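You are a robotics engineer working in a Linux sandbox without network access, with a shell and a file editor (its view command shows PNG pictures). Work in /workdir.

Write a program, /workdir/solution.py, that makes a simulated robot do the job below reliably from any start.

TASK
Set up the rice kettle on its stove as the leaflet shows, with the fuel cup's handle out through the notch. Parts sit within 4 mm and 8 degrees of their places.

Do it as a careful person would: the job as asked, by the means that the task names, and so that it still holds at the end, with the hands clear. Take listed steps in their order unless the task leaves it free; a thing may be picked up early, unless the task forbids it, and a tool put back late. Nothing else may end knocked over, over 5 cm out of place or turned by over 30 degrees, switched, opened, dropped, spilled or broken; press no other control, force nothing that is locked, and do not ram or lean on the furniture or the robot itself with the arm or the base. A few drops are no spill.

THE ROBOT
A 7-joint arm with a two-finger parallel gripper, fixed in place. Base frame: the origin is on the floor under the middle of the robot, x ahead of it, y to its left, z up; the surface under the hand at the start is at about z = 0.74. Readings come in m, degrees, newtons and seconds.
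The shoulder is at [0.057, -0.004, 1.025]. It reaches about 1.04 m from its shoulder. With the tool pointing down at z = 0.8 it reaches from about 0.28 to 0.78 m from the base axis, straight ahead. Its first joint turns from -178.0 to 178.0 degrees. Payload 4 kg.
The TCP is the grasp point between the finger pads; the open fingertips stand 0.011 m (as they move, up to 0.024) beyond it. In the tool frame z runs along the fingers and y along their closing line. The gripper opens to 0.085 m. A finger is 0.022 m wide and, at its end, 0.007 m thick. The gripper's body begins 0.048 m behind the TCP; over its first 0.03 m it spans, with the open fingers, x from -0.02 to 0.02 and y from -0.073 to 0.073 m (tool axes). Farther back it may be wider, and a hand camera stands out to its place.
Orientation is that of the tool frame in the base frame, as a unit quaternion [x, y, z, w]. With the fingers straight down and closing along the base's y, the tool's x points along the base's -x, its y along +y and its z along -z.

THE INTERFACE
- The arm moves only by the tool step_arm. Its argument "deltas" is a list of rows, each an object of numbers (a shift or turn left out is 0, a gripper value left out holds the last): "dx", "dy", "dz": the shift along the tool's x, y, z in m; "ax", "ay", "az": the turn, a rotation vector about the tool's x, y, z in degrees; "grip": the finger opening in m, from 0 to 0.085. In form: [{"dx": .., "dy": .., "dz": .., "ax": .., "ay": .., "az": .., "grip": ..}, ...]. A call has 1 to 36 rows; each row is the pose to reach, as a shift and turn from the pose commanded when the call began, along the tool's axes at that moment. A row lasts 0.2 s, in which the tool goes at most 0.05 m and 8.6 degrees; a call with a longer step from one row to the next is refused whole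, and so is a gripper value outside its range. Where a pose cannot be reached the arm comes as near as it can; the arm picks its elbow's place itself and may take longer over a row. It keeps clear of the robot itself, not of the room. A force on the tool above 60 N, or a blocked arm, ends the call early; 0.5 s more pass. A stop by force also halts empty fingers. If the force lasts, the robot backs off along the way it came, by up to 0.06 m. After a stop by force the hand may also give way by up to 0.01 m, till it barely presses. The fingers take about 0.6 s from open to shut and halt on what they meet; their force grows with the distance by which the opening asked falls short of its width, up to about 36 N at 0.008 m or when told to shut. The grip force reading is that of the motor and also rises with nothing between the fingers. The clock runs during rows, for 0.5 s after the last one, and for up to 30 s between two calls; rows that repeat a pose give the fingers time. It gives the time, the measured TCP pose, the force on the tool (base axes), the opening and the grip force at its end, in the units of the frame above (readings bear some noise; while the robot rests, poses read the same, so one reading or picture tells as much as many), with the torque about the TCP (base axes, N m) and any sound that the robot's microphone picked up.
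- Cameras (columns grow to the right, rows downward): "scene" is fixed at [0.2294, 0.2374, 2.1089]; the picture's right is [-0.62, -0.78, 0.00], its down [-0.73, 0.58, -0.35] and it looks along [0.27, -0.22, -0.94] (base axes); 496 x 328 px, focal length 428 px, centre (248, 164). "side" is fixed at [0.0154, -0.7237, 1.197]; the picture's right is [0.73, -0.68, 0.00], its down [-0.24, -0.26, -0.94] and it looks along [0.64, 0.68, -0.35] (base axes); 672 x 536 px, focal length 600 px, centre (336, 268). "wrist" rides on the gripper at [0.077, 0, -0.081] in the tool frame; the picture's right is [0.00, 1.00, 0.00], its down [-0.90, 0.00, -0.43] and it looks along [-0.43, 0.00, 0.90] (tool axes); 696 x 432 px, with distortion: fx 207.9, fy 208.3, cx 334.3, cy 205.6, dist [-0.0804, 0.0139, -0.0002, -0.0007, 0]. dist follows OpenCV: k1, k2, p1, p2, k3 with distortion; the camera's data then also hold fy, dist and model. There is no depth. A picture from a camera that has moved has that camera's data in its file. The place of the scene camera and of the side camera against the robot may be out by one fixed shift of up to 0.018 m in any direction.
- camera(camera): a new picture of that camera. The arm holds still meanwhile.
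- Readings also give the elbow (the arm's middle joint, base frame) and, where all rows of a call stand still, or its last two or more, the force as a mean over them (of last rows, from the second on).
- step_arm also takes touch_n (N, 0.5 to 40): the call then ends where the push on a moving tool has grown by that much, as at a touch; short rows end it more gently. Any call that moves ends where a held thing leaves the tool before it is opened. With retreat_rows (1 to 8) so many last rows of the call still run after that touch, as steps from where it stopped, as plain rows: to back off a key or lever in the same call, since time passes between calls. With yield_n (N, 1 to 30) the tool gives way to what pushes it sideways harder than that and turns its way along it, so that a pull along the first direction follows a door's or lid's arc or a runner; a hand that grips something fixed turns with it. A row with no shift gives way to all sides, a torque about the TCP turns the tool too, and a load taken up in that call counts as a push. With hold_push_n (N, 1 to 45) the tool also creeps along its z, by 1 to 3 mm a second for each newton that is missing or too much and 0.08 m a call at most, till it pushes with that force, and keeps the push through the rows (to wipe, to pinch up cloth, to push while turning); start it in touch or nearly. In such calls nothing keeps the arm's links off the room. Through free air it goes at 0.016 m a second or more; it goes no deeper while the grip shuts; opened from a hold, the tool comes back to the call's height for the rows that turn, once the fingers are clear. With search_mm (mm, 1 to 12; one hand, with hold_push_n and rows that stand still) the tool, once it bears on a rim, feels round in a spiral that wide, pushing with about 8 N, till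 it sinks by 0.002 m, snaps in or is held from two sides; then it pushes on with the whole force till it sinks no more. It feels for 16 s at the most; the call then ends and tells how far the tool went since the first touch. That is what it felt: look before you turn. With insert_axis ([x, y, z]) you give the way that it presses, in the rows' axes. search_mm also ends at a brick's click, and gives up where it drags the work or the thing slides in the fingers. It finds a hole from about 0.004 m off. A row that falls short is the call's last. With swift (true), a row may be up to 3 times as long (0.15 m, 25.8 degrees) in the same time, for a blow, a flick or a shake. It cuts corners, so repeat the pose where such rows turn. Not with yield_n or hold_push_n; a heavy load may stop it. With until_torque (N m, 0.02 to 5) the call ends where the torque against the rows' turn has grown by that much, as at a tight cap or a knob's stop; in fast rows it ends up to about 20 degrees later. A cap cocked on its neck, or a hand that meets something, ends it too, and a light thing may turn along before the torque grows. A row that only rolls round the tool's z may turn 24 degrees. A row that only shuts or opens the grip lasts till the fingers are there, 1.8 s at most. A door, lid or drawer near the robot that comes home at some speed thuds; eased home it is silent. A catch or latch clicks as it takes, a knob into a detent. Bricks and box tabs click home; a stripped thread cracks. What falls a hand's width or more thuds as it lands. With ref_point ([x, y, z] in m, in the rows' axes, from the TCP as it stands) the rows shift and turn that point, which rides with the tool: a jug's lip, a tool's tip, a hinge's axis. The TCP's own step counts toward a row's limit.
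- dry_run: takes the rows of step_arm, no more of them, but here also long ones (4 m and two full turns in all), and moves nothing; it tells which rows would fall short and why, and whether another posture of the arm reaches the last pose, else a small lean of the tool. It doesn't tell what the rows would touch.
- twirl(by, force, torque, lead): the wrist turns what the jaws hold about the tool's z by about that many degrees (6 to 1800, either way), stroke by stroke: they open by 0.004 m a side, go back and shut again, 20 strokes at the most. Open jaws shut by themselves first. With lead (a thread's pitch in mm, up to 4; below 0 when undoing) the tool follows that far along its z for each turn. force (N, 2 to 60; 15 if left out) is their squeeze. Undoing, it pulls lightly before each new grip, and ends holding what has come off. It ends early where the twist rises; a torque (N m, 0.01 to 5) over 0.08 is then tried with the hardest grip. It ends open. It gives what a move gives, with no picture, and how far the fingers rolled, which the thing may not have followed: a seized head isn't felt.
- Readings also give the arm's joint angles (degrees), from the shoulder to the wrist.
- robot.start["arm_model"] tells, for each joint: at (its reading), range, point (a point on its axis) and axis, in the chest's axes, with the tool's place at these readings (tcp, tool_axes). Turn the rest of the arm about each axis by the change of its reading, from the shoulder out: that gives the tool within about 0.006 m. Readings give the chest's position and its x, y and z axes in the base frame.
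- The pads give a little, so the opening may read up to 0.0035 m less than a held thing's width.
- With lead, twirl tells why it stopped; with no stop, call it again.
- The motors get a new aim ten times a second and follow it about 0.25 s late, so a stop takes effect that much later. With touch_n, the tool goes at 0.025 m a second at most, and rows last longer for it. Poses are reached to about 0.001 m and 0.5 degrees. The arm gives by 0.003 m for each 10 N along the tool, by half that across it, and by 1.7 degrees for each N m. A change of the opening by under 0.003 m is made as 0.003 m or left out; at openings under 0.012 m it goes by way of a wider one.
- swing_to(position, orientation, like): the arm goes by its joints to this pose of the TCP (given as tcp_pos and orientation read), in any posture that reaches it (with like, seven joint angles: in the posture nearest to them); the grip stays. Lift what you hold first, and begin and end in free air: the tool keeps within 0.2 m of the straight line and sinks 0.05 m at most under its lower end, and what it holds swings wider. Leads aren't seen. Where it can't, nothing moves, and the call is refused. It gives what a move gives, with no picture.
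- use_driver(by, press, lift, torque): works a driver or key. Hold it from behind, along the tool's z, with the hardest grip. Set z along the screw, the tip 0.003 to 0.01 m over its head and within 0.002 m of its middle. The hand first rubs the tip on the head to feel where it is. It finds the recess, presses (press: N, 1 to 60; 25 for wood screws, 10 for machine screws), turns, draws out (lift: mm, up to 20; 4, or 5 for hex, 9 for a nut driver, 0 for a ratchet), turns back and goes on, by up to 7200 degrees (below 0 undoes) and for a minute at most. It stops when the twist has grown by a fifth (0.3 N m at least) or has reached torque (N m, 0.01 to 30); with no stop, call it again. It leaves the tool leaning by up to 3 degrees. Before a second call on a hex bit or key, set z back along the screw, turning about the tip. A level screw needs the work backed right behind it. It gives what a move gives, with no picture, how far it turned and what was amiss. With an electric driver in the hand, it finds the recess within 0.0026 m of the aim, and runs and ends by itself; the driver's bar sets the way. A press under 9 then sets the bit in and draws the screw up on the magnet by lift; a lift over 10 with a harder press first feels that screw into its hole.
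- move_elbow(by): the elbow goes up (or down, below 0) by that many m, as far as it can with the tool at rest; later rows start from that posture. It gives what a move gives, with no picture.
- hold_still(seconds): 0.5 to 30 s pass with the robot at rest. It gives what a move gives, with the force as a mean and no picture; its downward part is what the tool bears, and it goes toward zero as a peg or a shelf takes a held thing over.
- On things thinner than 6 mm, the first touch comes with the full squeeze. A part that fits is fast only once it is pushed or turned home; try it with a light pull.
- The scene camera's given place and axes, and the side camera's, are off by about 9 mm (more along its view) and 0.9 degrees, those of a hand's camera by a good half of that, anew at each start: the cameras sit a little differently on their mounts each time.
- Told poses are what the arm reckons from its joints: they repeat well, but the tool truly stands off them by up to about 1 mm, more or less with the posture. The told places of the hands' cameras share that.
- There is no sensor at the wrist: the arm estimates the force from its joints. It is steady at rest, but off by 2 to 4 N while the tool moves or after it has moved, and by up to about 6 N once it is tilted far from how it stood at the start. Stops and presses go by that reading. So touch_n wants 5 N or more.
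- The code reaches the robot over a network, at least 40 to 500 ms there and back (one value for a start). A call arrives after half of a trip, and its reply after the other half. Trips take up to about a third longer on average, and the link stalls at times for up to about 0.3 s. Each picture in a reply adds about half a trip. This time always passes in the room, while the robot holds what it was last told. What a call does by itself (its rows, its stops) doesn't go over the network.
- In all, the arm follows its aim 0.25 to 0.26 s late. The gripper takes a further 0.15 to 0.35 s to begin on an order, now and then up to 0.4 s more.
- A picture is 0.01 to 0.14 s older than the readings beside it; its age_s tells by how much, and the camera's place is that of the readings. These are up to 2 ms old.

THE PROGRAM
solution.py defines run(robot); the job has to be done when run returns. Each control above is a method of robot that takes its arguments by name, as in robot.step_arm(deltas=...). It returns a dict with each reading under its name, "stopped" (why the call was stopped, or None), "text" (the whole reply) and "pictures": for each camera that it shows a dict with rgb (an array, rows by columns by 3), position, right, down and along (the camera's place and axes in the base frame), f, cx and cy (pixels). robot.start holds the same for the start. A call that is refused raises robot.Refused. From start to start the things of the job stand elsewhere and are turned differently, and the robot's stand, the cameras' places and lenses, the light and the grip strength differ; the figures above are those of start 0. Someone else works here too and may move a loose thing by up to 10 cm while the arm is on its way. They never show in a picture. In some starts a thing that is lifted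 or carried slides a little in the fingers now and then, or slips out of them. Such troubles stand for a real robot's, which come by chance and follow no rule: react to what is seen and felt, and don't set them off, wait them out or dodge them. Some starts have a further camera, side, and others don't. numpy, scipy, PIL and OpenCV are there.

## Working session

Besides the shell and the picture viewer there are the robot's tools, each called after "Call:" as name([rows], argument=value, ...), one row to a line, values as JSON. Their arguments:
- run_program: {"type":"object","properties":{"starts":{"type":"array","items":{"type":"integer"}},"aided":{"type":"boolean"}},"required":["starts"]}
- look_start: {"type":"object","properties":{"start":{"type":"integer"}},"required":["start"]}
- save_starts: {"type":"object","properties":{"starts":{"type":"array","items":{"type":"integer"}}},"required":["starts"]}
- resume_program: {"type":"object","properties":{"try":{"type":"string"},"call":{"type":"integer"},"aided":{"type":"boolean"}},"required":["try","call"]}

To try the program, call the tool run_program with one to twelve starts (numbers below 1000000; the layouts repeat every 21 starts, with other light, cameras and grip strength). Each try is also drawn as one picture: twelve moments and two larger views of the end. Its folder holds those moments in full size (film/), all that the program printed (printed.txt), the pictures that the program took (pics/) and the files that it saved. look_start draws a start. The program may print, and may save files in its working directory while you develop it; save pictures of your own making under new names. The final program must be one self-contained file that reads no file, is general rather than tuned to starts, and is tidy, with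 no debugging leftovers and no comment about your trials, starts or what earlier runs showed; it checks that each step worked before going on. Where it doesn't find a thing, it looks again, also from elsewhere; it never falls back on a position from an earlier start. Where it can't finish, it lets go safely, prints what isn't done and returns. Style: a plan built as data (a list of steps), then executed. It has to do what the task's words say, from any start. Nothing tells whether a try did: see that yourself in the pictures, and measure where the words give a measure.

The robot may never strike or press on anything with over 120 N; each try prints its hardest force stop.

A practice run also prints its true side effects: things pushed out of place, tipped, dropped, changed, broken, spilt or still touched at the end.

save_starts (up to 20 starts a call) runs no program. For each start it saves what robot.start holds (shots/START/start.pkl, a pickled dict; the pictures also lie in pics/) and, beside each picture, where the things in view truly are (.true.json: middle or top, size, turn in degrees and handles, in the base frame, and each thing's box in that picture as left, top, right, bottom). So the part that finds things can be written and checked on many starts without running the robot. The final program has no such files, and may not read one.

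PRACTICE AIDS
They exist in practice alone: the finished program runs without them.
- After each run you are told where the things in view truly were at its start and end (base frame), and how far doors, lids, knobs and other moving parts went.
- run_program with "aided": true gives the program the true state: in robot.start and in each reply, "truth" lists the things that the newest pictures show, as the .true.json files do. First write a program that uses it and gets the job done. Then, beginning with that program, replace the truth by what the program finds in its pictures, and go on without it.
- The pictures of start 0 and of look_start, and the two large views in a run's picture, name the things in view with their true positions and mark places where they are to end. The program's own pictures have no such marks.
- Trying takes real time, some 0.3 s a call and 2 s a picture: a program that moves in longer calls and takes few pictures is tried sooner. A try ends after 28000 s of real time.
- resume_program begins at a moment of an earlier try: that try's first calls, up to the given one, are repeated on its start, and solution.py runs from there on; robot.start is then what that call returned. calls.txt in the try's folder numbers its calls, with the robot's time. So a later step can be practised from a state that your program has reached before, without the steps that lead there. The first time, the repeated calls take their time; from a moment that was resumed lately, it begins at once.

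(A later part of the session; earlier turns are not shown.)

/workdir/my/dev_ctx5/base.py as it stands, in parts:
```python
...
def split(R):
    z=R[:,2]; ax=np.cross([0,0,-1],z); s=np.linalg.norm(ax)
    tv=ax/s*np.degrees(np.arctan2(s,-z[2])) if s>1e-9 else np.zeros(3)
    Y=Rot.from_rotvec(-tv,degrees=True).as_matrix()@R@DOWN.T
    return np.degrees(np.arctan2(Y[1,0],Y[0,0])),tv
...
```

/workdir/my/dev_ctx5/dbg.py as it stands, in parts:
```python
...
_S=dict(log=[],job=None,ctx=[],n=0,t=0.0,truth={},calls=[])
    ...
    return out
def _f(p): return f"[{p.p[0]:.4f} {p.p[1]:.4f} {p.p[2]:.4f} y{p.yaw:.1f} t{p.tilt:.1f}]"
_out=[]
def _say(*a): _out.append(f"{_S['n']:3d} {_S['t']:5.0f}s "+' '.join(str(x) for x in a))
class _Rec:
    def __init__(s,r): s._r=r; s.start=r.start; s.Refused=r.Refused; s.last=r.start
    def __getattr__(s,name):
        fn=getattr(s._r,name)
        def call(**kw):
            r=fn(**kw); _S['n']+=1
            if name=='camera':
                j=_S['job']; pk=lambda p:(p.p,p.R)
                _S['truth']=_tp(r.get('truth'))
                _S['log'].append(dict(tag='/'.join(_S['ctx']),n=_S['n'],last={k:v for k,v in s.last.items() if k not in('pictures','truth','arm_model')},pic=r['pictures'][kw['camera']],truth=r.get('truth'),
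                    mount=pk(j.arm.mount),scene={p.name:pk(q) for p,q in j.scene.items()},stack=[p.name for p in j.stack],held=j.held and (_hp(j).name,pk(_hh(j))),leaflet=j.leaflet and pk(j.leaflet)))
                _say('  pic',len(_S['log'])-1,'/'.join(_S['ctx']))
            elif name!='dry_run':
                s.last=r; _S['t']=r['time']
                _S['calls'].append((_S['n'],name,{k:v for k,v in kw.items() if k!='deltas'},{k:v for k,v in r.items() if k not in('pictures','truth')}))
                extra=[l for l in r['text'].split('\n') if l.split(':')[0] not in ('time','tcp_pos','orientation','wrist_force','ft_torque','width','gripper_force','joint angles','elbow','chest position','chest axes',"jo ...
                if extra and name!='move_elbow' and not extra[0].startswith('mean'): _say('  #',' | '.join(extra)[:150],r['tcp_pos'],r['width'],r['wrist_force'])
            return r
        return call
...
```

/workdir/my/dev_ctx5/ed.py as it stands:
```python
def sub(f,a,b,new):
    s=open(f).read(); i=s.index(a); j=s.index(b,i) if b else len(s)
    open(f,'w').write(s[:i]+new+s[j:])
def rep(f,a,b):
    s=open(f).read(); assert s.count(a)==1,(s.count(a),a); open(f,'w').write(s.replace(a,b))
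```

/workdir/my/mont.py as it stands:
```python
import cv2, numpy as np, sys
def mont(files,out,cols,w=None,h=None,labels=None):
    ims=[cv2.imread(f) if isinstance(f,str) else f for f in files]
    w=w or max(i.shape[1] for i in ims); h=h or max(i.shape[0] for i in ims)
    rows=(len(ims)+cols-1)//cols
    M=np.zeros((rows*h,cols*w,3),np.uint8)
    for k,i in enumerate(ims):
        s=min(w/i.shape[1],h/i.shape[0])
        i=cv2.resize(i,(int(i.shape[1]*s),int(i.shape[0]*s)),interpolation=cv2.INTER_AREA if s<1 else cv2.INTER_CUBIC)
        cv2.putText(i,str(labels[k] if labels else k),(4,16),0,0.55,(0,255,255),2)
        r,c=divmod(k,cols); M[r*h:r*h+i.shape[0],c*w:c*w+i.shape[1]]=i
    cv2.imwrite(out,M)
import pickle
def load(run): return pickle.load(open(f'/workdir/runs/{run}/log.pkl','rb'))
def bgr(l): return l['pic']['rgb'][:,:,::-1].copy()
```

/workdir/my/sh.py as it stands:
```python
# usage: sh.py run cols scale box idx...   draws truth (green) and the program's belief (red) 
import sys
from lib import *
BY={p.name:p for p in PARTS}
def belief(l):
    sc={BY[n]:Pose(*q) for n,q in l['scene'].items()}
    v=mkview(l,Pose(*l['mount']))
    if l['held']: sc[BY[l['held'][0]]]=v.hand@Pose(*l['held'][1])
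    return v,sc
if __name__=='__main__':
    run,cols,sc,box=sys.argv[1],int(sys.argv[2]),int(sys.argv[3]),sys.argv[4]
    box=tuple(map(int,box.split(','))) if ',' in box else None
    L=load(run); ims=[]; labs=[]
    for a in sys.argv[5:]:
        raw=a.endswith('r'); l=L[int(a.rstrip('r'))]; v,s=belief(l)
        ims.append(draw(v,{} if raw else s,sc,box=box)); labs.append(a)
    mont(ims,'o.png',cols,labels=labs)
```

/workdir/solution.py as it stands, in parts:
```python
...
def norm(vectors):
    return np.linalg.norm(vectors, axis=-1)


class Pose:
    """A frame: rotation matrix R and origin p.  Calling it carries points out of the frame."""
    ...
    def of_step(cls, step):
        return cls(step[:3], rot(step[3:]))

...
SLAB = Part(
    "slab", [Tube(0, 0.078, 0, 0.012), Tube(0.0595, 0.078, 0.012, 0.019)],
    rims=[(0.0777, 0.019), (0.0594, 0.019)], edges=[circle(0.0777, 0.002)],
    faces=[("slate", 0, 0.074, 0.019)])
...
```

```bash
cd /workdir/my; python3 - <<'EOF'
import glob,cv2,json
from mont import *
ims=[];labs=[]
for r,idx in (('052_start3012',(18,21,26,32,35,41,42)),('052_start3013',(18,21,27,33,34))):
    F=sorted(glob.glob(f'/workdir/runs/{r}/pics/*_wrist.png'))
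    for i in idx:
        ims.append(cv2.imread(F[i])[40:340,180:500]); labs.append(r[-4:]+' '+F[i].split('/')[-1][:3])
mont(ims,'o.png',4,labels=labs)
EOF
sed -n 48,135p ../runs/052_start3012/calls.txt | awk '{printf "%s:%s:%s ", $1,$2,substr($4,1,3)}'
```

```text
48:108.4:ste 49:108.7:cam 50:112.6:ste 51:114.1:ste 52:114.3:cam 53:116.4:ste 54:118.5:ste 55:120.0:ste 56:122.1:ste 57:122.3:cam 58:126.0:ste 59:129.8:ste 60:131.2:ste 61:133.3:ste 62:135.2:ste 63:138.3:ste 64:139.8:ste 65:140.0:cam 66:146.0:ste 67:147.6:mov 68:149.1:ste 69:149.3:cam 70:151.2:ste 71:153.3:ste 72:154.6:ste 73:156.7:ste 74:156.9:cam 75:161.9:ste 76:164.9:ste 77:166.4:mov 78:166.6:cam 79:168.7:ste 80:168.9:cam 81:171.4:ste 82:171.6:cam 83:181.0:ste 84:181.3:cam 85:184.4:ste 86:185.9:ste 87:186.1:cam 88:187.9:ste 89:190.2:ste 90:192.0:ste 91:193.8:ste 92:196.5:ste 93:196.8:cam 94:198.8:ste 95:199.0:cam 96:201.5:ste 97:201.7:cam 98:212.5:ste 99:212.7:cam 100:215.7:ste 101:217.2:ste 102:217.4:cam 103:219.5:ste 104:221.8:ste 105:223.6:ste 106:225.7:ste 107:226.0:cam 108:228.8:ste 109:232.2:ste 110:233.9:ste 111:236.0:ste 112:237.9:ste 113:240.3:ste 114:241.8:ste 115:242.0:cam 116:246.1:ste 117:247.6:ste 118:247.8:cam 119:249.9:ste 120:252.0:ste 121:253.3:ste 122:255.5:ste 123:255.7:cam 124:257.8:ste 125:260.6:ste 126:260.8:cam 127:262.8:ste 128:263.1:cam 129:265.5:ste 130:265.7:cam 131:276.2:ste 132:277.7:ste 133:277.9:cam 134:281.7:ste 135:283.2:ste 
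```

View /workdir/my/o.png

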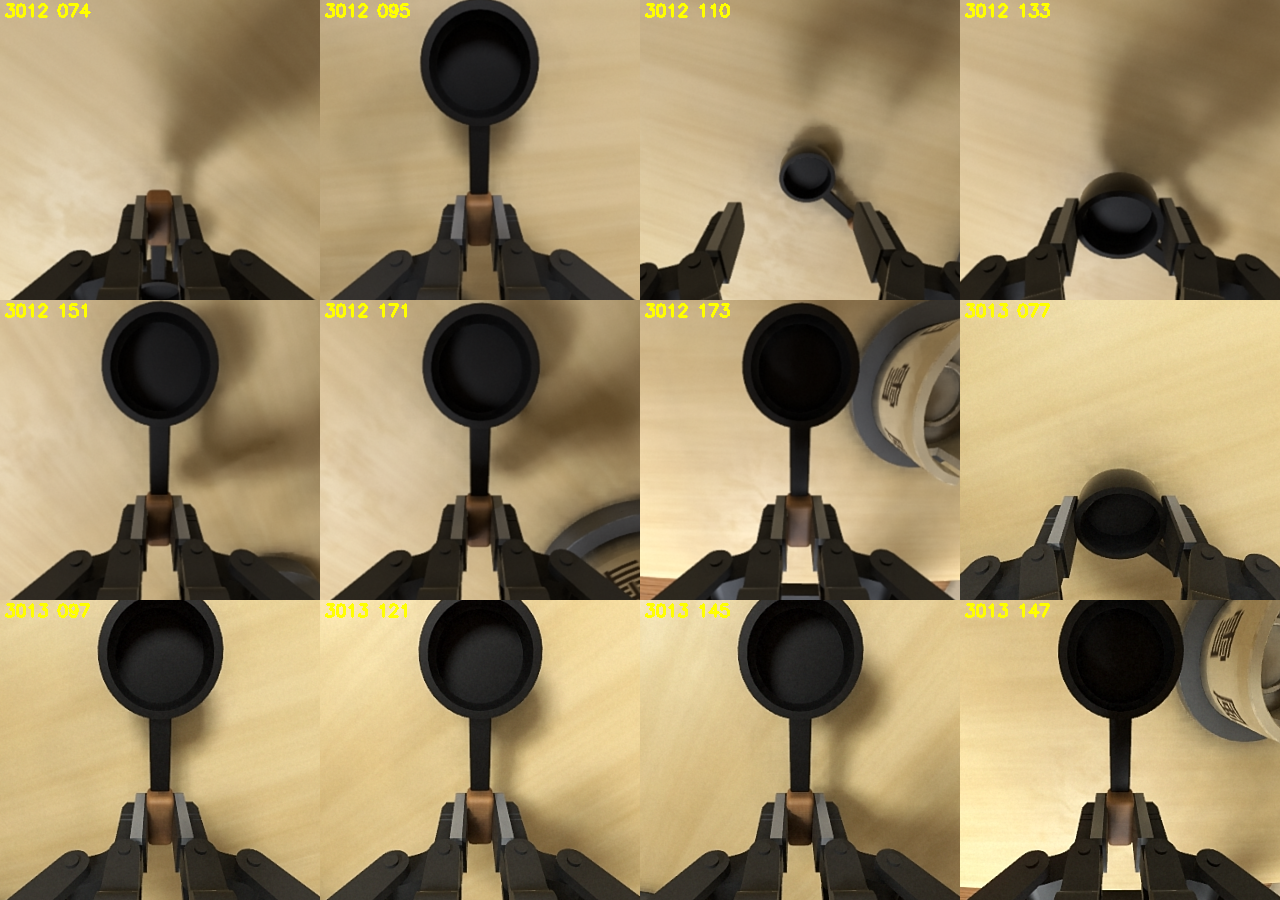

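```bash
cd /workdir/dev; cat build.sh; ls; python3 - <<'EOF'
from ed import *
rep('dbg.py',"            r=fn(**kw); _S['n']+=1\n","""            r=_drop(fn,name,kw) or fn(**kw); _S['n']+=1
""")
rep('dbg.py',"class _Rec:\n",'''_DROP=dict(on=DROP_ON,rng=None,done=set(),at={})
def _drop(fn,name,kw):
    j=_S['job']
    if not _DROP['on'] or name!='step_arm' or not j or not j.held or not _S['ctx'] or _S['ctx'][-1]!='seat' or 'touch_n' in kw: return
    part=j.held.part
    if _DROP['rng'] is None: _DROP['rng']=np.random.default_rng(int(abs(j.scene[SLAB].p[0])*1e9)%2**31)
    if part.name in _DROP['done'] or part.name not in _DROP['on']: return
    at=_DROP['at'].setdefault(part.name,_DROP['rng'].uniform(0.02,0.135))
    for i,row in enumerate(kw['deltas']):
        pose=j.arm.aim@Pose.of_step([row.get(k,0) for k in ('dx','dy','dz','ax','ay','az')])@j.held.pose
        if norm((pose.p-j.scene[SLAB].p)[:2])<at:
            _DROP['done'].add(part.name); w=j.arm.opening
            r=fn(deltas=kw['deltas'][:i+1]+[row]+[{**row,'grip':max(w+0.008,0.014)}]*6+[{**row,'grip':0.0}]*5)
            _say('DROP',part.name,_f(pose),round(at,3)); print('drop',part.name,round(at,3)); r['stopped']='dropped'
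            return r
class _Rec:
''')
rep('dbg.py',"def _f(p):","DROP_ON=('stove','fuel cup','ring','kettle','steamer','lid')\ndef _f(p):")
EOF
./build.sh; python3 -c "import ast;ast.parse(open('/workdir/solution.py').read())"; df -h /workdir | tail -1
```

```text
#!/bin/bash
cd /workdir/dev
if [ "$1" = final ]; then cat p[1-9]_*.py > ../solution.py; else cat p[1-9]_*.py dbg.py $1 > ../solution.py; fi
python3 -c "import ast;ast.parse(open('../solution.py').read())"; wc -l ../solution.py
base.py
build.sh
dbg.py
ed.py
exp.json
p1_geometry.py
p2_parts.py
p3_vision.py
p4_arm.py
p5_job.py
x1.py
x2.py
x3.py
1681 ../solution.py
/dev/vda        252G  9.5G   72G  12% /
```

Call:
run_program(starts=[4000,4001,4002,4003,4004,4005,4006,4007], aided=true)

```text
start 4000: the program ran to its end; ended at 734 s after 280 calls; force stops 0; side effects: none; picture: runs/053_start4000/film.png
truly, at the start (base frame, m): round stove slab middle [0.539, -0.018, 0.749], turned -111.0 degrees; clay stove middle [0.503, 0.178, 0.78], turned 113.0 degrees; iron fuel cup middle [0.552, 0.373, 0.753], turned 116.0 degrees; blue fuel block middle [0.697, -0.462, 0.755], turned -167.0 degrees; iron stove ring middle [0.751, 0.064, 0.749], turned -176.0 degrees; flanged rice kettle middle [0.544, -0.215, 0.776], turned 84.0 degrees; steamer insert middle [0.611, -0.348, 0.755], turned 92.0 degrees; wooden kettle lid middle [0.789, -0.303, 0.761], turned 33.0 degrees; leaflet middle [0.933, 0.038, 0.873], turned -91.0 degrees
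truly, at the end (base frame, m): round stove slab middle [0.539, -0.018, 0.749], turned -111.0 degrees; clay stove middle [0.539, -0.019, 0.792], turned -92.0 degrees; iron fuel cup middle [0.513, -0.006, 0.812], turned -134.0 degrees; blue fuel block middle [0.697, -0.462, 0.755], turned -167.0 degrees; iron stove ring middle [0.751, 0.064, 0.749], turned -176.0 degrees; flanged rice kettle middle [0.544, -0.215, 0.776], turned 84.0 degrees; steamer insert middle [0.611, -0.348, 0.755], turned 92.0 degrees; wooden kettle lid middle [0.789, -0.303, 0.761], turned 33.0 degrees
drop stove 0.127
Setback: the arm was stopped: dropped.
Setback: the fuel cup slipped out of the fingers.
drop fuel cup 0.052
Setback: the fuel cup slipped out of the fingers.
Setback: the fuel cup was not found.
Setback: the fuel cup was not found.
Setback: the fuel cup was not found.
Setback: the fuel cup was not found.
Setback: the fuel cup was not found.
Not finished. Not in place: fuel cup, fuel block, ring, kettle, steamer, lid

start 4001: the program ran to its end; ended at 634 s after 282 calls; force stops 0; side effects: none; picture: runs/053_start4001/film.png
truly, at the start (base frame, m): round stove slab middle [0.517, -0.039, 0.749], turned 91.0 degrees; clay stove middle [0.342, 0.028, 0.78], turned 27.0 degrees; iron fuel cup middle [0.737, 0.211, 0.753], turned 150.0 degrees; blue fuel block middle [0.78, -0.325, 0.755], turned -105.0 degrees; iron stove ring middle [0.742, 0.061, 0.749], turned -96.0 degrees; flanged rice kettle middle [0.471, -0.258, 0.776], turned 65.0 degrees; steamer insert middle [0.585, -0.47, 0.755], turned -45.0 degrees; wooden kettle lid middle [0.737, -0.223, 0.761], turned -98.0 degrees
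truly, at the end (base frame, m): round stove slab middle [0.516, -0.037, 0.749], turned 91.0 degrees; clay stove middle [0.516, -0.037, 0.792], turned -89.0 degrees; iron fuel cup middle [0.499, -0.019, 0.809], turned -128.0 degrees; blue fuel block middle [0.78, -0.325, 0.755], turned -105.0 degrees; iron stove ring middle [0.742, 0.061, 0.749], turned -96.0 degrees; flanged rice kettle middle [0.471, -0.258, 0.776], turned 65.0 degrees; steamer insert middle [0.585, -0.47, 0.755], turned -45.0 degrees; wooden kettle lid middle [0.737, -0.223, 0.761], turned -98.0 degrees
drop stove 0.026
Setback: the arm was stopped: dropped.
drop fuel cup 0.045
Setback: the fuel cup slipped out of the fingers.
Setback: the fuel cup was not found.
Setback: the fuel cup was not found.
Setback: the fuel cup was not found.
Setback: the fuel cup was not found.
Setback: the fuel cup was not found.
Not finished. Not in place: fuel cup, fuel block, ring, kettle, steamer, lid

start 4002: the program ran to its end; ended at 746 s after 358 calls; force stops 0; side effects: none; picture: runs/053_start4002/film.png
truly, at the start (base frame, m): round stove slab middle [0.633, 0.166, 0.749], turned 10.0 degrees; clay stove middle [0.54, 0.362, 0.78], turned 103.0 degrees; iron fuel cup middle [0.435, 0.586, 0.753], turned 175.0 degrees; blue fuel block middle [0.426, -0.216, 0.755], turned 107.0 degrees; iron stove ring middle [0.715, 0.441, 0.749], turned 119.0 degrees; flanged rice kettle middle [0.572, -0.035, 0.776], turned 128.0 degrees; steamer insert middle [0.649, -0.246, 0.755], turned -19.0 degrees; wooden kettle lid middle [0.758, -0.043, 0.761], turned -121.0 degrees
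truly, at the end (base frame, m): round stove slab middle [0.633, 0.166, 0.749], turned 10.0 degrees; clay stove middle [0.633, 0.165, 0.792], turned -87.0 degrees; iron fuel cup middle [0.621, 0.152, 0.809], turned 29.0 degrees; blue fuel block middle [0.426, -0.216, 0.755], turned 107.0 degrees; iron stove ring middle [0.715, 0.441, 0.749], turned 119.0 degrees; flanged rice kettle middle [0.572, -0.035, 0.776], turned 128.0 degrees; steamer insert middle [0.649, -0.246, 0.755], turned -19.0 degrees; wooden kettle lid middle [0.758, -0.043, 0.761], turned -121.0 degrees
drop stove 0.081
Setback: the arm was stopped: dropped.
drop fuel cup 0.037
Setback: the fuel cup slipped out of the fingers.
Setback: the fuel cup was not found.
Setback: the fuel cup was not found.
Setback: the fuel cup was not found.
Setback: the fuel cup was not found.
Setback: the fuel cup was not found.
Not finished. Not in place: fuel cup, fuel block, ring, kettle, steamer, lid

start 4003: the program ran to its end; ended at 649 s after 270 calls; force stops 0; side effects: none; picture: runs/053_start4003/film.png
truly, at the start (base frame, m): round stove slab middle [0.517, -0.029, 0.749], turned 79.0 degrees; clay stove middle [0.544, 0.185, 0.78], turned -59.0 degrees; iron fuel cup middle [0.602, 0.341, 0.753], turned 61.0 degrees; blue fuel block middle [0.517, -0.339, 0.755], turned 174.0 degrees; iron stove ring middle [0.724, 0.088, 0.749], turned -177.0 degrees; flanged rice kettle middle [0.505, -0.234, 0.776], turned 175.0 degrees; steamer insert middle [0.7, -0.335, 0.755], turned 62.0 degrees; wooden kettle lid middle [0.701, -0.115, 0.761], turned 96.0 degrees
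truly, at the end (base frame, m): round stove slab middle [0.517, -0.029, 0.749], turned 79.0 degrees; clay stove middle [0.516, -0.029, 0.792], turned -91.0 degrees; iron fuel cup middle [0.541, -0.02, 0.813], turned 19.0 degrees; blue fuel block middle [0.517, -0.339, 0.755], turned 174.0 degrees; iron stove ring middle [0.724, 0.088, 0.749], turned -177.0 degrees; flanged rice kettle middle [0.505, -0.234, 0.776], turned 175.0 degrees; steamer insert middle [0.7, -0.335, 0.755], turned 62.0 degrees; wooden kettle lid middle [0.701, -0.115, 0.761], turned 96.0 degrees
drop stove 0.108
Setback: the arm was stopped: dropped.
drop fuel cup 0.039
Setback: the fuel cup slipped out of the fingers.
Setback: the fuel cup was not found.
Setback: the fuel cup was not found.
Setback: the fuel cup was not found.
Setback: the fuel cup was not found.
Setback: the fuel cup was not found.
Not finished. Not in place: fuel cup, fuel block, ring, kettle, steamer, lid

start 4004: the program ran to its end; ended at 1252 s after 508 calls; force stops 0; side effects: none; picture: runs/053_start4004/film.png
truly, at the start (base frame, m): round stove slab middle [0.681, 0.068, 0.749], turned 1.0 degrees; clay stove middle [0.452, 0.102, 0.78], turned 87.0 degrees; iron fuel cup middle [0.643, 0.434, 0.753], turned 94.0 degrees; blue fuel block middle [0.539, -0.338, 0.755], turned 110.0 degrees; iron stove ring middle [0.629, 0.269, 0.749], turned -110.0 degrees; flanged rice kettle middle [0.562, -0.184, 0.776], turned 105.0 degrees; steamer insert middle [0.713, -0.349, 0.755], turned -179.0 degrees; wooden kettle lid middle [0.708, -0.168, 0.761], turned -5.0 degrees
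truly, at the end (base frame, m): round stove slab middle [0.68, 0.068, 0.749], turned 1.0 degrees; clay stove middle [0.68, 0.067, 0.792], turned -90.0 degrees; iron fuel cup middle [0.626, 0.137, 0.758], turned -138.0 degrees; blue fuel block middle [0.539, -0.338, 0.755], turned 110.0 degrees; iron stove ring middle [0.629, 0.269, 0.749], turned -110.0 degrees; flanged rice kettle middle [0.562, -0.184, 0.776], turned 105.0 degrees; steamer insert middle [0.713, -0.349, 0.755], turned -179.0 degrees; wooden kettle lid middle [0.708, -0.168, 0.761], turned -5.0 degrees
drop stove 0.061
Setback: the arm was stopped: dropped.
drop fuel cup 0.065
Setback: the fuel cup slipped out of the fingers.
Setback: the fallen fuel cup could not be measured.
Setback: the fallen fuel cup could not be measured.
Setback: the fallen fuel cup could not be measured.
Setback: the fallen fuel cup could not be measured.
Setback: the fallen fuel cup could not be measured.
Not finished. Not in place: fuel cup, fuel block, ring, kettle, steamer, lid

start 4005: the program ran to its end; ended at 887 s after 428 calls; force stops 0; side effects: none; picture: runs/053_start4005/film.png
truly, at the start (base frame, m): round stove slab middle [0.565, 0.158, 0.749], turned 179.0 degrees; clay stove middle [0.436, 0.341, 0.78], turned 18.0 degrees; iron fuel cup middle [0.398, 0.508, 0.753], turned -162.0 degrees; blue fuel block middle [0.544, 0.003, 0.755], turned -116.0 degrees; iron stove ring middle [0.734, 0.405, 0.749], turned 94.0 degrees; flanged rice kettle middle [0.405, 0.031, 0.776], turned -87.0 degrees; steamer insert middle [0.518, -0.209, 0.755], turned 169.0 degrees; wooden kettle lid middle [0.712, -0.098, 0.761], turned 59.0 degrees
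truly, at the end (base frame, m): round stove slab middle [0.565, 0.158, 0.749], turned 179.0 degrees; clay stove middle [0.565, 0.158, 0.792], turned -91.0 degrees; iron fuel cup middle [0.452, 0.277, 0.758], turned 168.0 degrees; blue fuel block middle [0.544, 0.003, 0.755], turned -116.0 degrees; iron stove ring middle [0.734, 0.405, 0.749], turned 94.0 degrees; flanged rice kettle middle [0.405, 0.031, 0.776], turned -87.0 degrees; steamer insert middle [0.518, -0.209, 0.755], turned 169.0 degrees; wooden kettle lid middle [0.712, -0.098, 0.761], turned 59.0 degrees
drop stove 0.076
Setback: the arm was stopped: dropped.
drop fuel cup 0.106
Setback: the fuel cup slipped out of the fingers.
Setback: the fallen fuel cup could not be measured.
Setback: the fallen fuel cup could not be measured.
Setback: the fallen fuel cup could not be measured.
Setback: the fallen fuel cup could not be measured.
Setback: the fallen fuel cup could not be measured.
Not finished. Not in place: fuel cup, fuel block, ring, kettle, steamer, lid

start 4006: the program ran to its end; ended at 701 s after 276 calls; force stops 0; side effects: none; picture: runs/053_start4006/film.png
truly, at the start (base frame, m): round stove slab middle [0.53, -0.035, 0.749], turned -90.0 degrees; clay stove middle [0.75, 0.009, 0.78], turned 2.0 degrees; iron fuel cup middle [0.607, 0.285, 0.753], turned -64.0 degrees; blue fuel block middle [0.507, -0.393, 0.755], turned -180.0 degrees; iron stove ring middle [0.55, 0.144, 0.749], turned -174.0 degrees; flanged rice kettle middle [0.496, -0.25, 0.776], turned 81.0 degrees; steamer insert middle [0.697, -0.431, 0.755], turned 85.0 degrees; wooden kettle lid middle [0.698, -0.235, 0.761], turned 44.0 degrees; leaflet middle [0.933, 0.016, 0.873],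 turned -92.0 degrees
truly, at the end (base frame, m): round stove slab middle [0.53, -0.035, 0.749], turned -90.0 degrees; clay stove middle [0.53, -0.035, 0.792], turned -92.0 degrees; iron fuel cup middle [0.498, -0.026, 0.811], turned -106.0 degrees; blue fuel block middle [0.507, -0.393, 0.755], turned -180.0 degrees; iron stove ring middle [0.55, 0.144, 0.749], turned -174.0 degrees; flanged rice kettle middle [0.496, -0.25, 0.776], turned 81.0 degrees; steamer insert middle [0.697, -0.431, 0.755], turned 85.0 degrees; wooden kettle lid middle [0.698, -0.235, 0.761], turned 44.0 degrees
drop stove 0.046
Setback: the arm was stopped: dropped.
drop fuel cup 0.025
Setback: the fuel cup slipped out of the fingers.
Setback: the fuel cup was not found.
Setback: the fuel cup was not found.
Setback: the fuel cup was not found.
Setback: the fuel cup was not found.
Setback: the fuel cup was not found.
Not finished. Not in place: fuel cup, fuel block, ring, kettle, steamer, lid

start 4007: the program ran to its end; ended at 1280 s after 601 calls; force stops 0; side effects: none; picture: runs/053_start4007/film.png
truly, at the start (base frame, m): round stove slab middle [0.502, 0.103, 0.749], turned 179.0 degrees; clay stove middle [0.455, 0.282, 0.78], turned -73.0 degrees; iron fuel cup middle [0.615, 0.277, 0.753], turned 29.0 degrees; blue fuel block middle [0.785, -0.045, 0.755], turned 102.0 degrees; iron stove ring middle [0.731, 0.102, 0.749], turned -32.0 degrees; flanged rice kettle middle [0.458, -0.121, 0.776], turned -9.0 degrees; steamer insert middle [0.667, -0.227, 0.755], turned -69.0 degrees; wooden kettle lid middle [0.625, -0.077, 0.761], turned 33.0 degrees
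truly, at the end (base frame, m): round stove slab middle [0.5, 0.103, 0.749], turned 180.0 degrees; clay stove middle [0.409, 0.282, 0.78], turned -90.0 degrees; iron fuel cup middle [0.615, 0.277, 0.753], turned 29.0 degrees; blue fuel block middle [0.785, -0.045, 0.755], turned 102.0 degrees; iron stove ring middle [0.731, 0.102, 0.749], turned -32.0 degrees; flanged rice kettle middle [0.458, -0.121, 0.776], turned -9.0 degrees; steamer insert middle [0.667, -0.227, 0.755], turned -69.0 degrees; wooden kettle lid middle [0.625, -0.077, 0.761], turned 33.0 degrees
drop stove 0.071
Setback: the arm was stopped: dropped.
Setback: the stove or a part near it has been moved.
Setback: the stove or a part near it has been moved.
Setback: the stove or a part near it has been moved.
Setback: the stove or a part near it has been moved.
Setback: the stove or a part near it has been moved.
Not finished. Not in place: stove, fuel cup, fuel block, ring, kettle, steamer, lid
```

```bash
cd /workdir/my; python3 - <<'EOF'
import glob,cv2,json,pickle,numpy as np
from mont import *
ims=[];labs=[]
for s in range(4000,4008):
    L=load(f'053_start{s}')
    idx=[i for i,l in enumerate(L) if 'trace' in l['tag'] and 'survey' not in l['tag']]
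    i=idx[1] if s<4007 else len(L)-1
    if s==4000: i=idx[4]
    l=L[i]; t=[x for x in l['truth'] if ('cup' if s<4007 else 'clay') in x['name']]
    ims.append(bgr(l)[0:260,190:490]); labs.append(f"{s} {i} tilt {t[0]['tilt'] if t else None}")
    print(s,t)
mont(ims,'o.png',4,labels=labs,w=345,h=299)
EOF
tail -22 ../runs/053_start4007/trace.txt | cut -c1-170
cd ../runs; for d in 01[2-5]_* 039_* 04[01]_*; do [ -f $d/trace.txt ] && awk -v d=$d '/ pick /{t=$2+0} /SETBACK.*slipped/{print d, $6,$7, "stage",$4, "dt", $2-t, last} /  # /{match($0,/\[[^]]*\]/); last=substr($0,RSTART,RLENGTH)}' $d/trace.txt; done
```

```text
4000 [{'name': 'iron fuel cup', 'centre': [0.513, -0.006, 0.812], 'size': [0.048, 0.118, 0.027], 'yaw': -134.0, 'tilt': 52, 'foot_top_z': [0.754, 0.87]}]
4001 [{'name': 'iron fuel cup', 'centre': [0.499, -0.019, 0.809], 'size': [0.048, 0.118, 0.027], 'yaw': -128.0, 'tilt': 46, 'foot_top_z': [0.754, 0.863]}]
4002 [{'name': 'iron fuel cup', 'centre': [0.621, 0.152, 0.809], 'size': [0.048, 0.118, 0.027], 'yaw': 29.0, 'tilt': 82, 'foot_top_z': [0.749, 0.87]}]
4003 [{'name': 'iron fuel cup', 'centre': [0.541, -0.02, 0.813], 'size': [0.048, 0.118, 0.027], 'yaw': 19.0, 'tilt': 84, 'foot_top_z': [0.75, 0.875]}]
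4004 [{'name': 'iron fuel cup', 'centre': [0.626, 0.137, 0.758], 'size': [0.048, 0.118, 0.027], 'yaw': -138.0, 'tilt': 90, 'foot_top_z': [0.723, 0.792]}]
4005 [{'name': 'iron fuel cup', 'centre': [0.452, 0.277, 0.758], 'size': [0.048, 0.118, 0.027], 'yaw': 168.0, 'tilt': 90, 'foot_top_z': [0.723, 0.792]}]
4006 [{'name': 'iron fuel cup', 'centre': [0.498, -0.026, 0.811], 'size': [0.048, 0.118, 0.027], 'yaw': -106.0, 'tilt': 51, 'foot_top_z': [0.753, 0.869]}]
4007 [{'name': 'clay stove', 'centre': [0.409, 0.282, 0.78], 'size': [0.116, 0.116, 0.08], 'yaw': -90.0, 'tilt': 0, 'foot_top_z': [0.74, 0.82]}]
571  1211s sits stove False [-1.2  0.7  4.7] tilt 0.9 turn 0.9 q0.66 s0.66  err [ 1.6 -0.7  5. ] -0.1
573  1219s   pic 165 advance:stove/pick
573  1219s SETBACK pick the stove or a part near it has been moved
576  1226s   pic 166 inspect
578  1228s   pic 167 inspect
578  1228s stack True [-1.21 -0.51 -0.  ]  err [ 0.6 -1.   0.3]
578  1228s sits stove False [-1.3  1.4  4.2] tilt 1.5 turn 0.4 q0.65 s0.68  err [ 0.3 -0.6  4.5] -0.6
580  1235s   pic 168 advance:stove/pick
580  1235s refresh True stove [0.4999 0.1030 0.7565 y-179.0 t1.5] err [ 0.9 -1.   4.5] 0.0 q0.42 s0.61
585  1243s   pic 169 advance:stove/pick
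585  1243s held [ 0.6 -0.8 -0.9] [-0.3 -0.5  0.3] q0.63 w 0.0076  err [-0.6 -1.5  8.8] 0.6
585  1243s pick stove J [0, 30, -14, 108, 11, 46, 116] lean 2
587  1251s   # stopped in row 13: the force on the tool changed by as much as was asked; the commanded pose now lies on the row's line, as far along as the tool got [0.37
593  1262s   pic 170 inspect
596  1266s   pic 171 inspect
596  1266s stack True [-1.58  0.82  0.01]  err [-0.9 -0.2  0.3]
598  1270s   pic 172 advance:stove/locate
598  1270s locate stove [0.4118 0.2824 0.7400 y178.5 t0.0] err [2.8 0.4 0. ] -1.5 q0.16 s0.74
600  1278s   pic 173 advance:stove/pick
600  1278s refresh False stove [0.4118 0.2824 0.7400 y178.5 t0.0] err [2.8 0.4 0. ] -1.5 q0.35 s0.65
600  1278s SETBACK pick the stove or a part near it has been moved
601  1280s cpu 194
012_start4 lid slipped stage set_down dt 50 [0.7263, -0.2517, 0.8226]
012_start8 ring slipped stage seat dt 1 [0.6304, 0.2713, 0.8484]
013_start19 fuel cup stage pick dt 0 [0.5427, 0.2172, 0.7928]
013_start4 fuel cup stage pick dt 0 [0.4135, 0.2968, 0.7935]
015_start21 ring slipped stage seat dt 2 [0.6307, 0.08, 0.8747]
015_start21 steamer slipped stage pick dt 0 [0.7469, -0.3912, 0.7993]
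015_start28 ring slipped stage set_down dt 2 [0.6062, 0.2581, 0.7926]
015_start29 fuel block stage seat dt 9 [0.6776, 0.0983, 0.9013]
015_start33 steamer slipped stage seat dt 3 [0.643, -0.1305, 0.8073]
015_start33 lid slipped stage pick dt 0 [0.7583, -0.0426, 0.8088]
039_start36 ring slipped stage set_down dt 2 [0.5436, 0.4167, 0.7935]
039_start36 ring slipped stage pick dt 0 [0.6094, 0.3809, 0.7932]
039_start37 fuel block stage pick dt 0 [0.5064, -0.3936, 0.8106]
039_start40 steamer slipped stage pick dt 0 [0.5391, -0.4568, 0.8019]
039_start45 fuel block stage seat dt 3 [0.5426, -0.2178, 0.8827]
039_start45 fuel block stage seat dt 2 [0.5519, -0.2496, 0.8531]
039_start53 ring slipped stage seat dt 2 [0.6586, 0.0781, 0.8382]
039_start53 lid slipped stage pick dt 0 [0.719, -0.2189, 0.8101]
039_start53 lid slipped stage seat dt 2 [0.6731, -0.1594, 0.8515]
039_start53 lid slipped stage seat dt 3 [0.6587, -0.1442, 0.8798]
040_start47 lid slipped stage seat dt 2 [0.7015, -0.0406, 0.8897]
040_start52 fuel cup stage seat dt 5 [0.4616, 0.1237, 0.8635]
040_start58 steamer slipped stage set_down dt 6 [0.5724, -0.3689, 0.7945]
040_start58 steamer slipped stage seat dt 3 [0.5527, -0.196, 0.909]
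041_start67 lid slipped stage seat dt 2 [0.7027, -0.1757, 0.8909]
041_start71 steamer slipped stage seat dt 2 [0.4672, 0.0012, 0.8461]
041_start77 steamer slipped stage seat dt 2 [0.6189, -0.2224, 0.8423]
```

View /workdir/my/o.png

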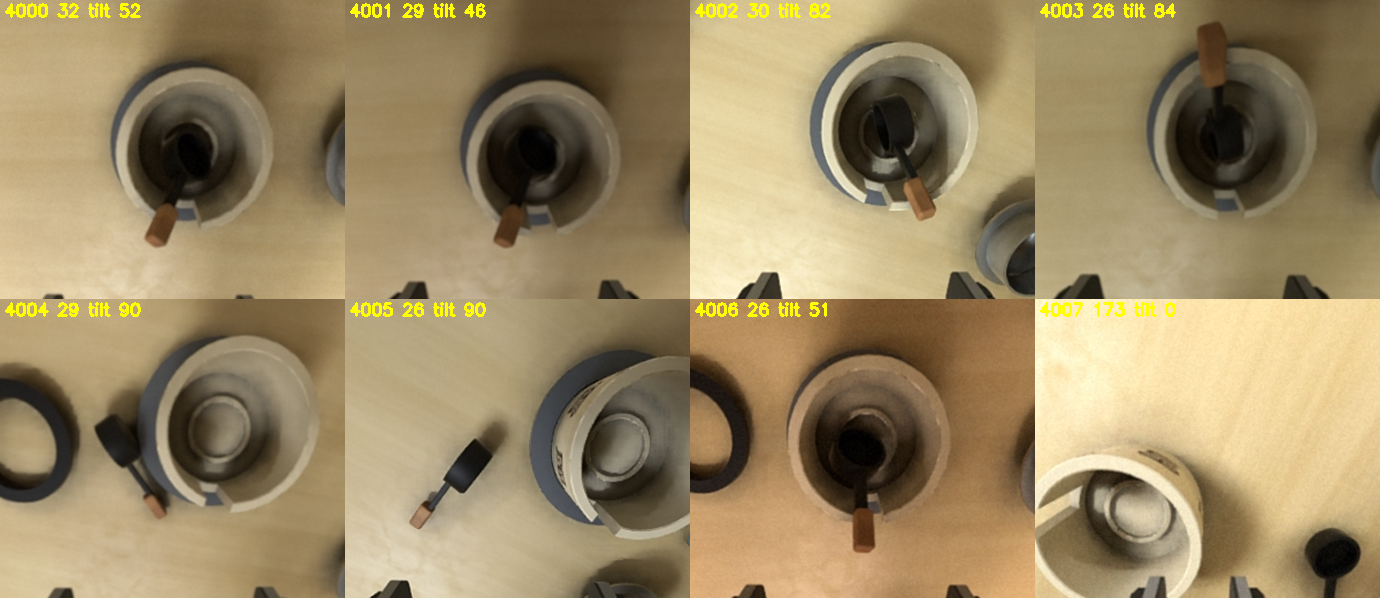

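```bash
cd /workdir/my; grep -vE "  pic |stopped in row" ../runs/053_start4007/trace.txt | head -42 | cut -c1-150; python3 sh.py 053_start4007 2 2 150,0,500,260 5 9 13 14r 15 15r
```

```text
 18    36s mount [ 0.1  -2.4   5.63] [-0.53  0.28  0.54] leaflet [0.8750 -0.0200 0.7400 y180.0 t0.0]
 18    36s     slab [0.5026 0.1032 0.7400 y7.9 t0.0]
 18    36s     fuel block [0.7897 -0.0440 0.7400 y0.0 t0.0]
 18    36s     lid [0.6277 -0.0757 0.7400 y123.0 t0.0]
 18    36s     ring [0.7338 0.1033 0.7400 y-2.6 t0.0]
 18    36s     fuel cup [0.6000 0.3087 0.7400 y-62.6 t0.0]
 18    36s     kettle [0.4587 -0.1122 0.7400 y-0.1 t0.0]
 18    36s     stove [0.4555 0.2833 0.7400 y-162.3 t0.0]
 18    36s     steamer [0.6711 -0.2245 0.7400 y-2.9 t0.0]
 20    51s locate stove [0.4579 0.2826 0.7400 y-164.1 t0.0] err [2.9 0.6 0. ] -1.1 q0.11 s0.70
 23    57s refresh True stove [0.4561 0.2818 0.7400 y-163.8 t0.0] err [ 1.1 -0.2  0. ] -0.8 q0.41 s0.64
 28    65s held [0. 0. 0.] [ 0.  0. -0.] q0.34 w 0.0073  err [ 1.1 -0.5  0.2] -0.8
 28    65s pick stove J [51, 42, 19, 88, -16, 53, -33] lean 0
 30    68s held [ 0.7 -0.4 -2.1] [ 0.5  0.4 -0.2] q0.39 w 0.0073  err [ 1.6 -1.1  2.2] 0.0
 30    68s DROP stove [0.4896 0.1544 0.7846 y-180.0 t0.3] 0.071
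 31    73s SETBACK seat the arm was stopped: dropped
 42    93s stack True [-1.63 -0.19  0.01]  err [-1.   0.1  0.1]
 58   125s mount [ 0.1  -2.4   5.63] [-0.53  0.28  0.54] leaflet [0.8750 -0.0200 0.7400 y180.0 t0.0]
 58   125s     slab [0.5010 0.1031 0.7401 y7.9 t0.0]
 58   125s     fuel block [0.7901 -0.0440 0.7400 y0.0 t0.0]
 58   125s     lid [0.6282 -0.0756 0.7400 y123.1 t0.0]
 58   125s     ring [0.7337 0.1033 0.7400 y-1.3 t0.0]
 58   125s     fuel cup [0.6002 0.3086 0.7400 y-62.8 t0.0]
 58   125s     kettle [0.4590 -0.1119 0.7400 y-0.0 t0.0]
 58   125s     stove [0.4047 0.3081 0.7400 y176.4 t0.0]
 58   125s     steamer [0.6709 -0.2250 0.7400 y-2.2 t0.0]
 61   143s locate stove [0.4076 0.3078 0.7400 y177.4 t0.0] err [2.6 0.8 0. ] -1.6 q0.14 s0.74
 63   150s refresh True stove [0.4055 0.3070 0.7400 y178.5 t0.0] err [ 0.5 -0.   0. ] -0.5 q0.43 s0.65
 68   159s held [-0.1 -0.4 -0.6] [ 0.2 -0.1  0.9] q0.36 w 0.0073  err [1.1 0.  1. ] -1.5
 68   159s pick stove J [49, 40, 16, 90, -13, 52, -98] lean 0
 70   161s held [ 0.6 -0.4 -1.5] [0.6 0.3 0.6] q0.42 w 0.0073  err [ 1.4 -0.8  2.6] -1.7
 73   166s stack True [ 4.02 -0.42  0.  ]  err [ 3.  -0.4  0.1]
 76   171s seated stove [ 0.6 -0.3  2.8] [-1.0, 0.0, -1.8]
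 83   183s stack True [-2.19  0.79  0.  ]  err [0.8 0.4 0.1]
 83   183s sits stove False [ 1.7 -0.6  4.8] tilt 0.8 turn 1.8 q0.66 s0.67  err [ 0.5 -1.1  4.9] 0.8
 86   192s SETBACK pick the stove or a part near it has been moved
 92   202s stack True [ 0.25 -0.71  0.  ]  err [ 1.1 -0.3  0.1]
 92   202s sits stove False [1.2 0.2 4.1] tilt 1.2 turn 0.6 q0.65 s0.68  err [ 0.3 -1.1  4.1] -0.4
 94   209s refresh True stove [0.5051 0.1026 0.7561 y-178.3 t1.2] err [ 1.1 -1.4  4.1] 0.7 q0.47 s0.65
 99   218s held [-0.1 -1.2 -0.9] [ 0.1 -0.2  1.3] q0.61 w 0.0076  err [-0.5 -1.   7.9] 0.3
 99   218s pick stove J [2, 30, -10, 107, 8, 45, 120] lean 2
111   242s stack True [-1.19  1.11  0.02]  err [-0.1  0.8  0.1]
```

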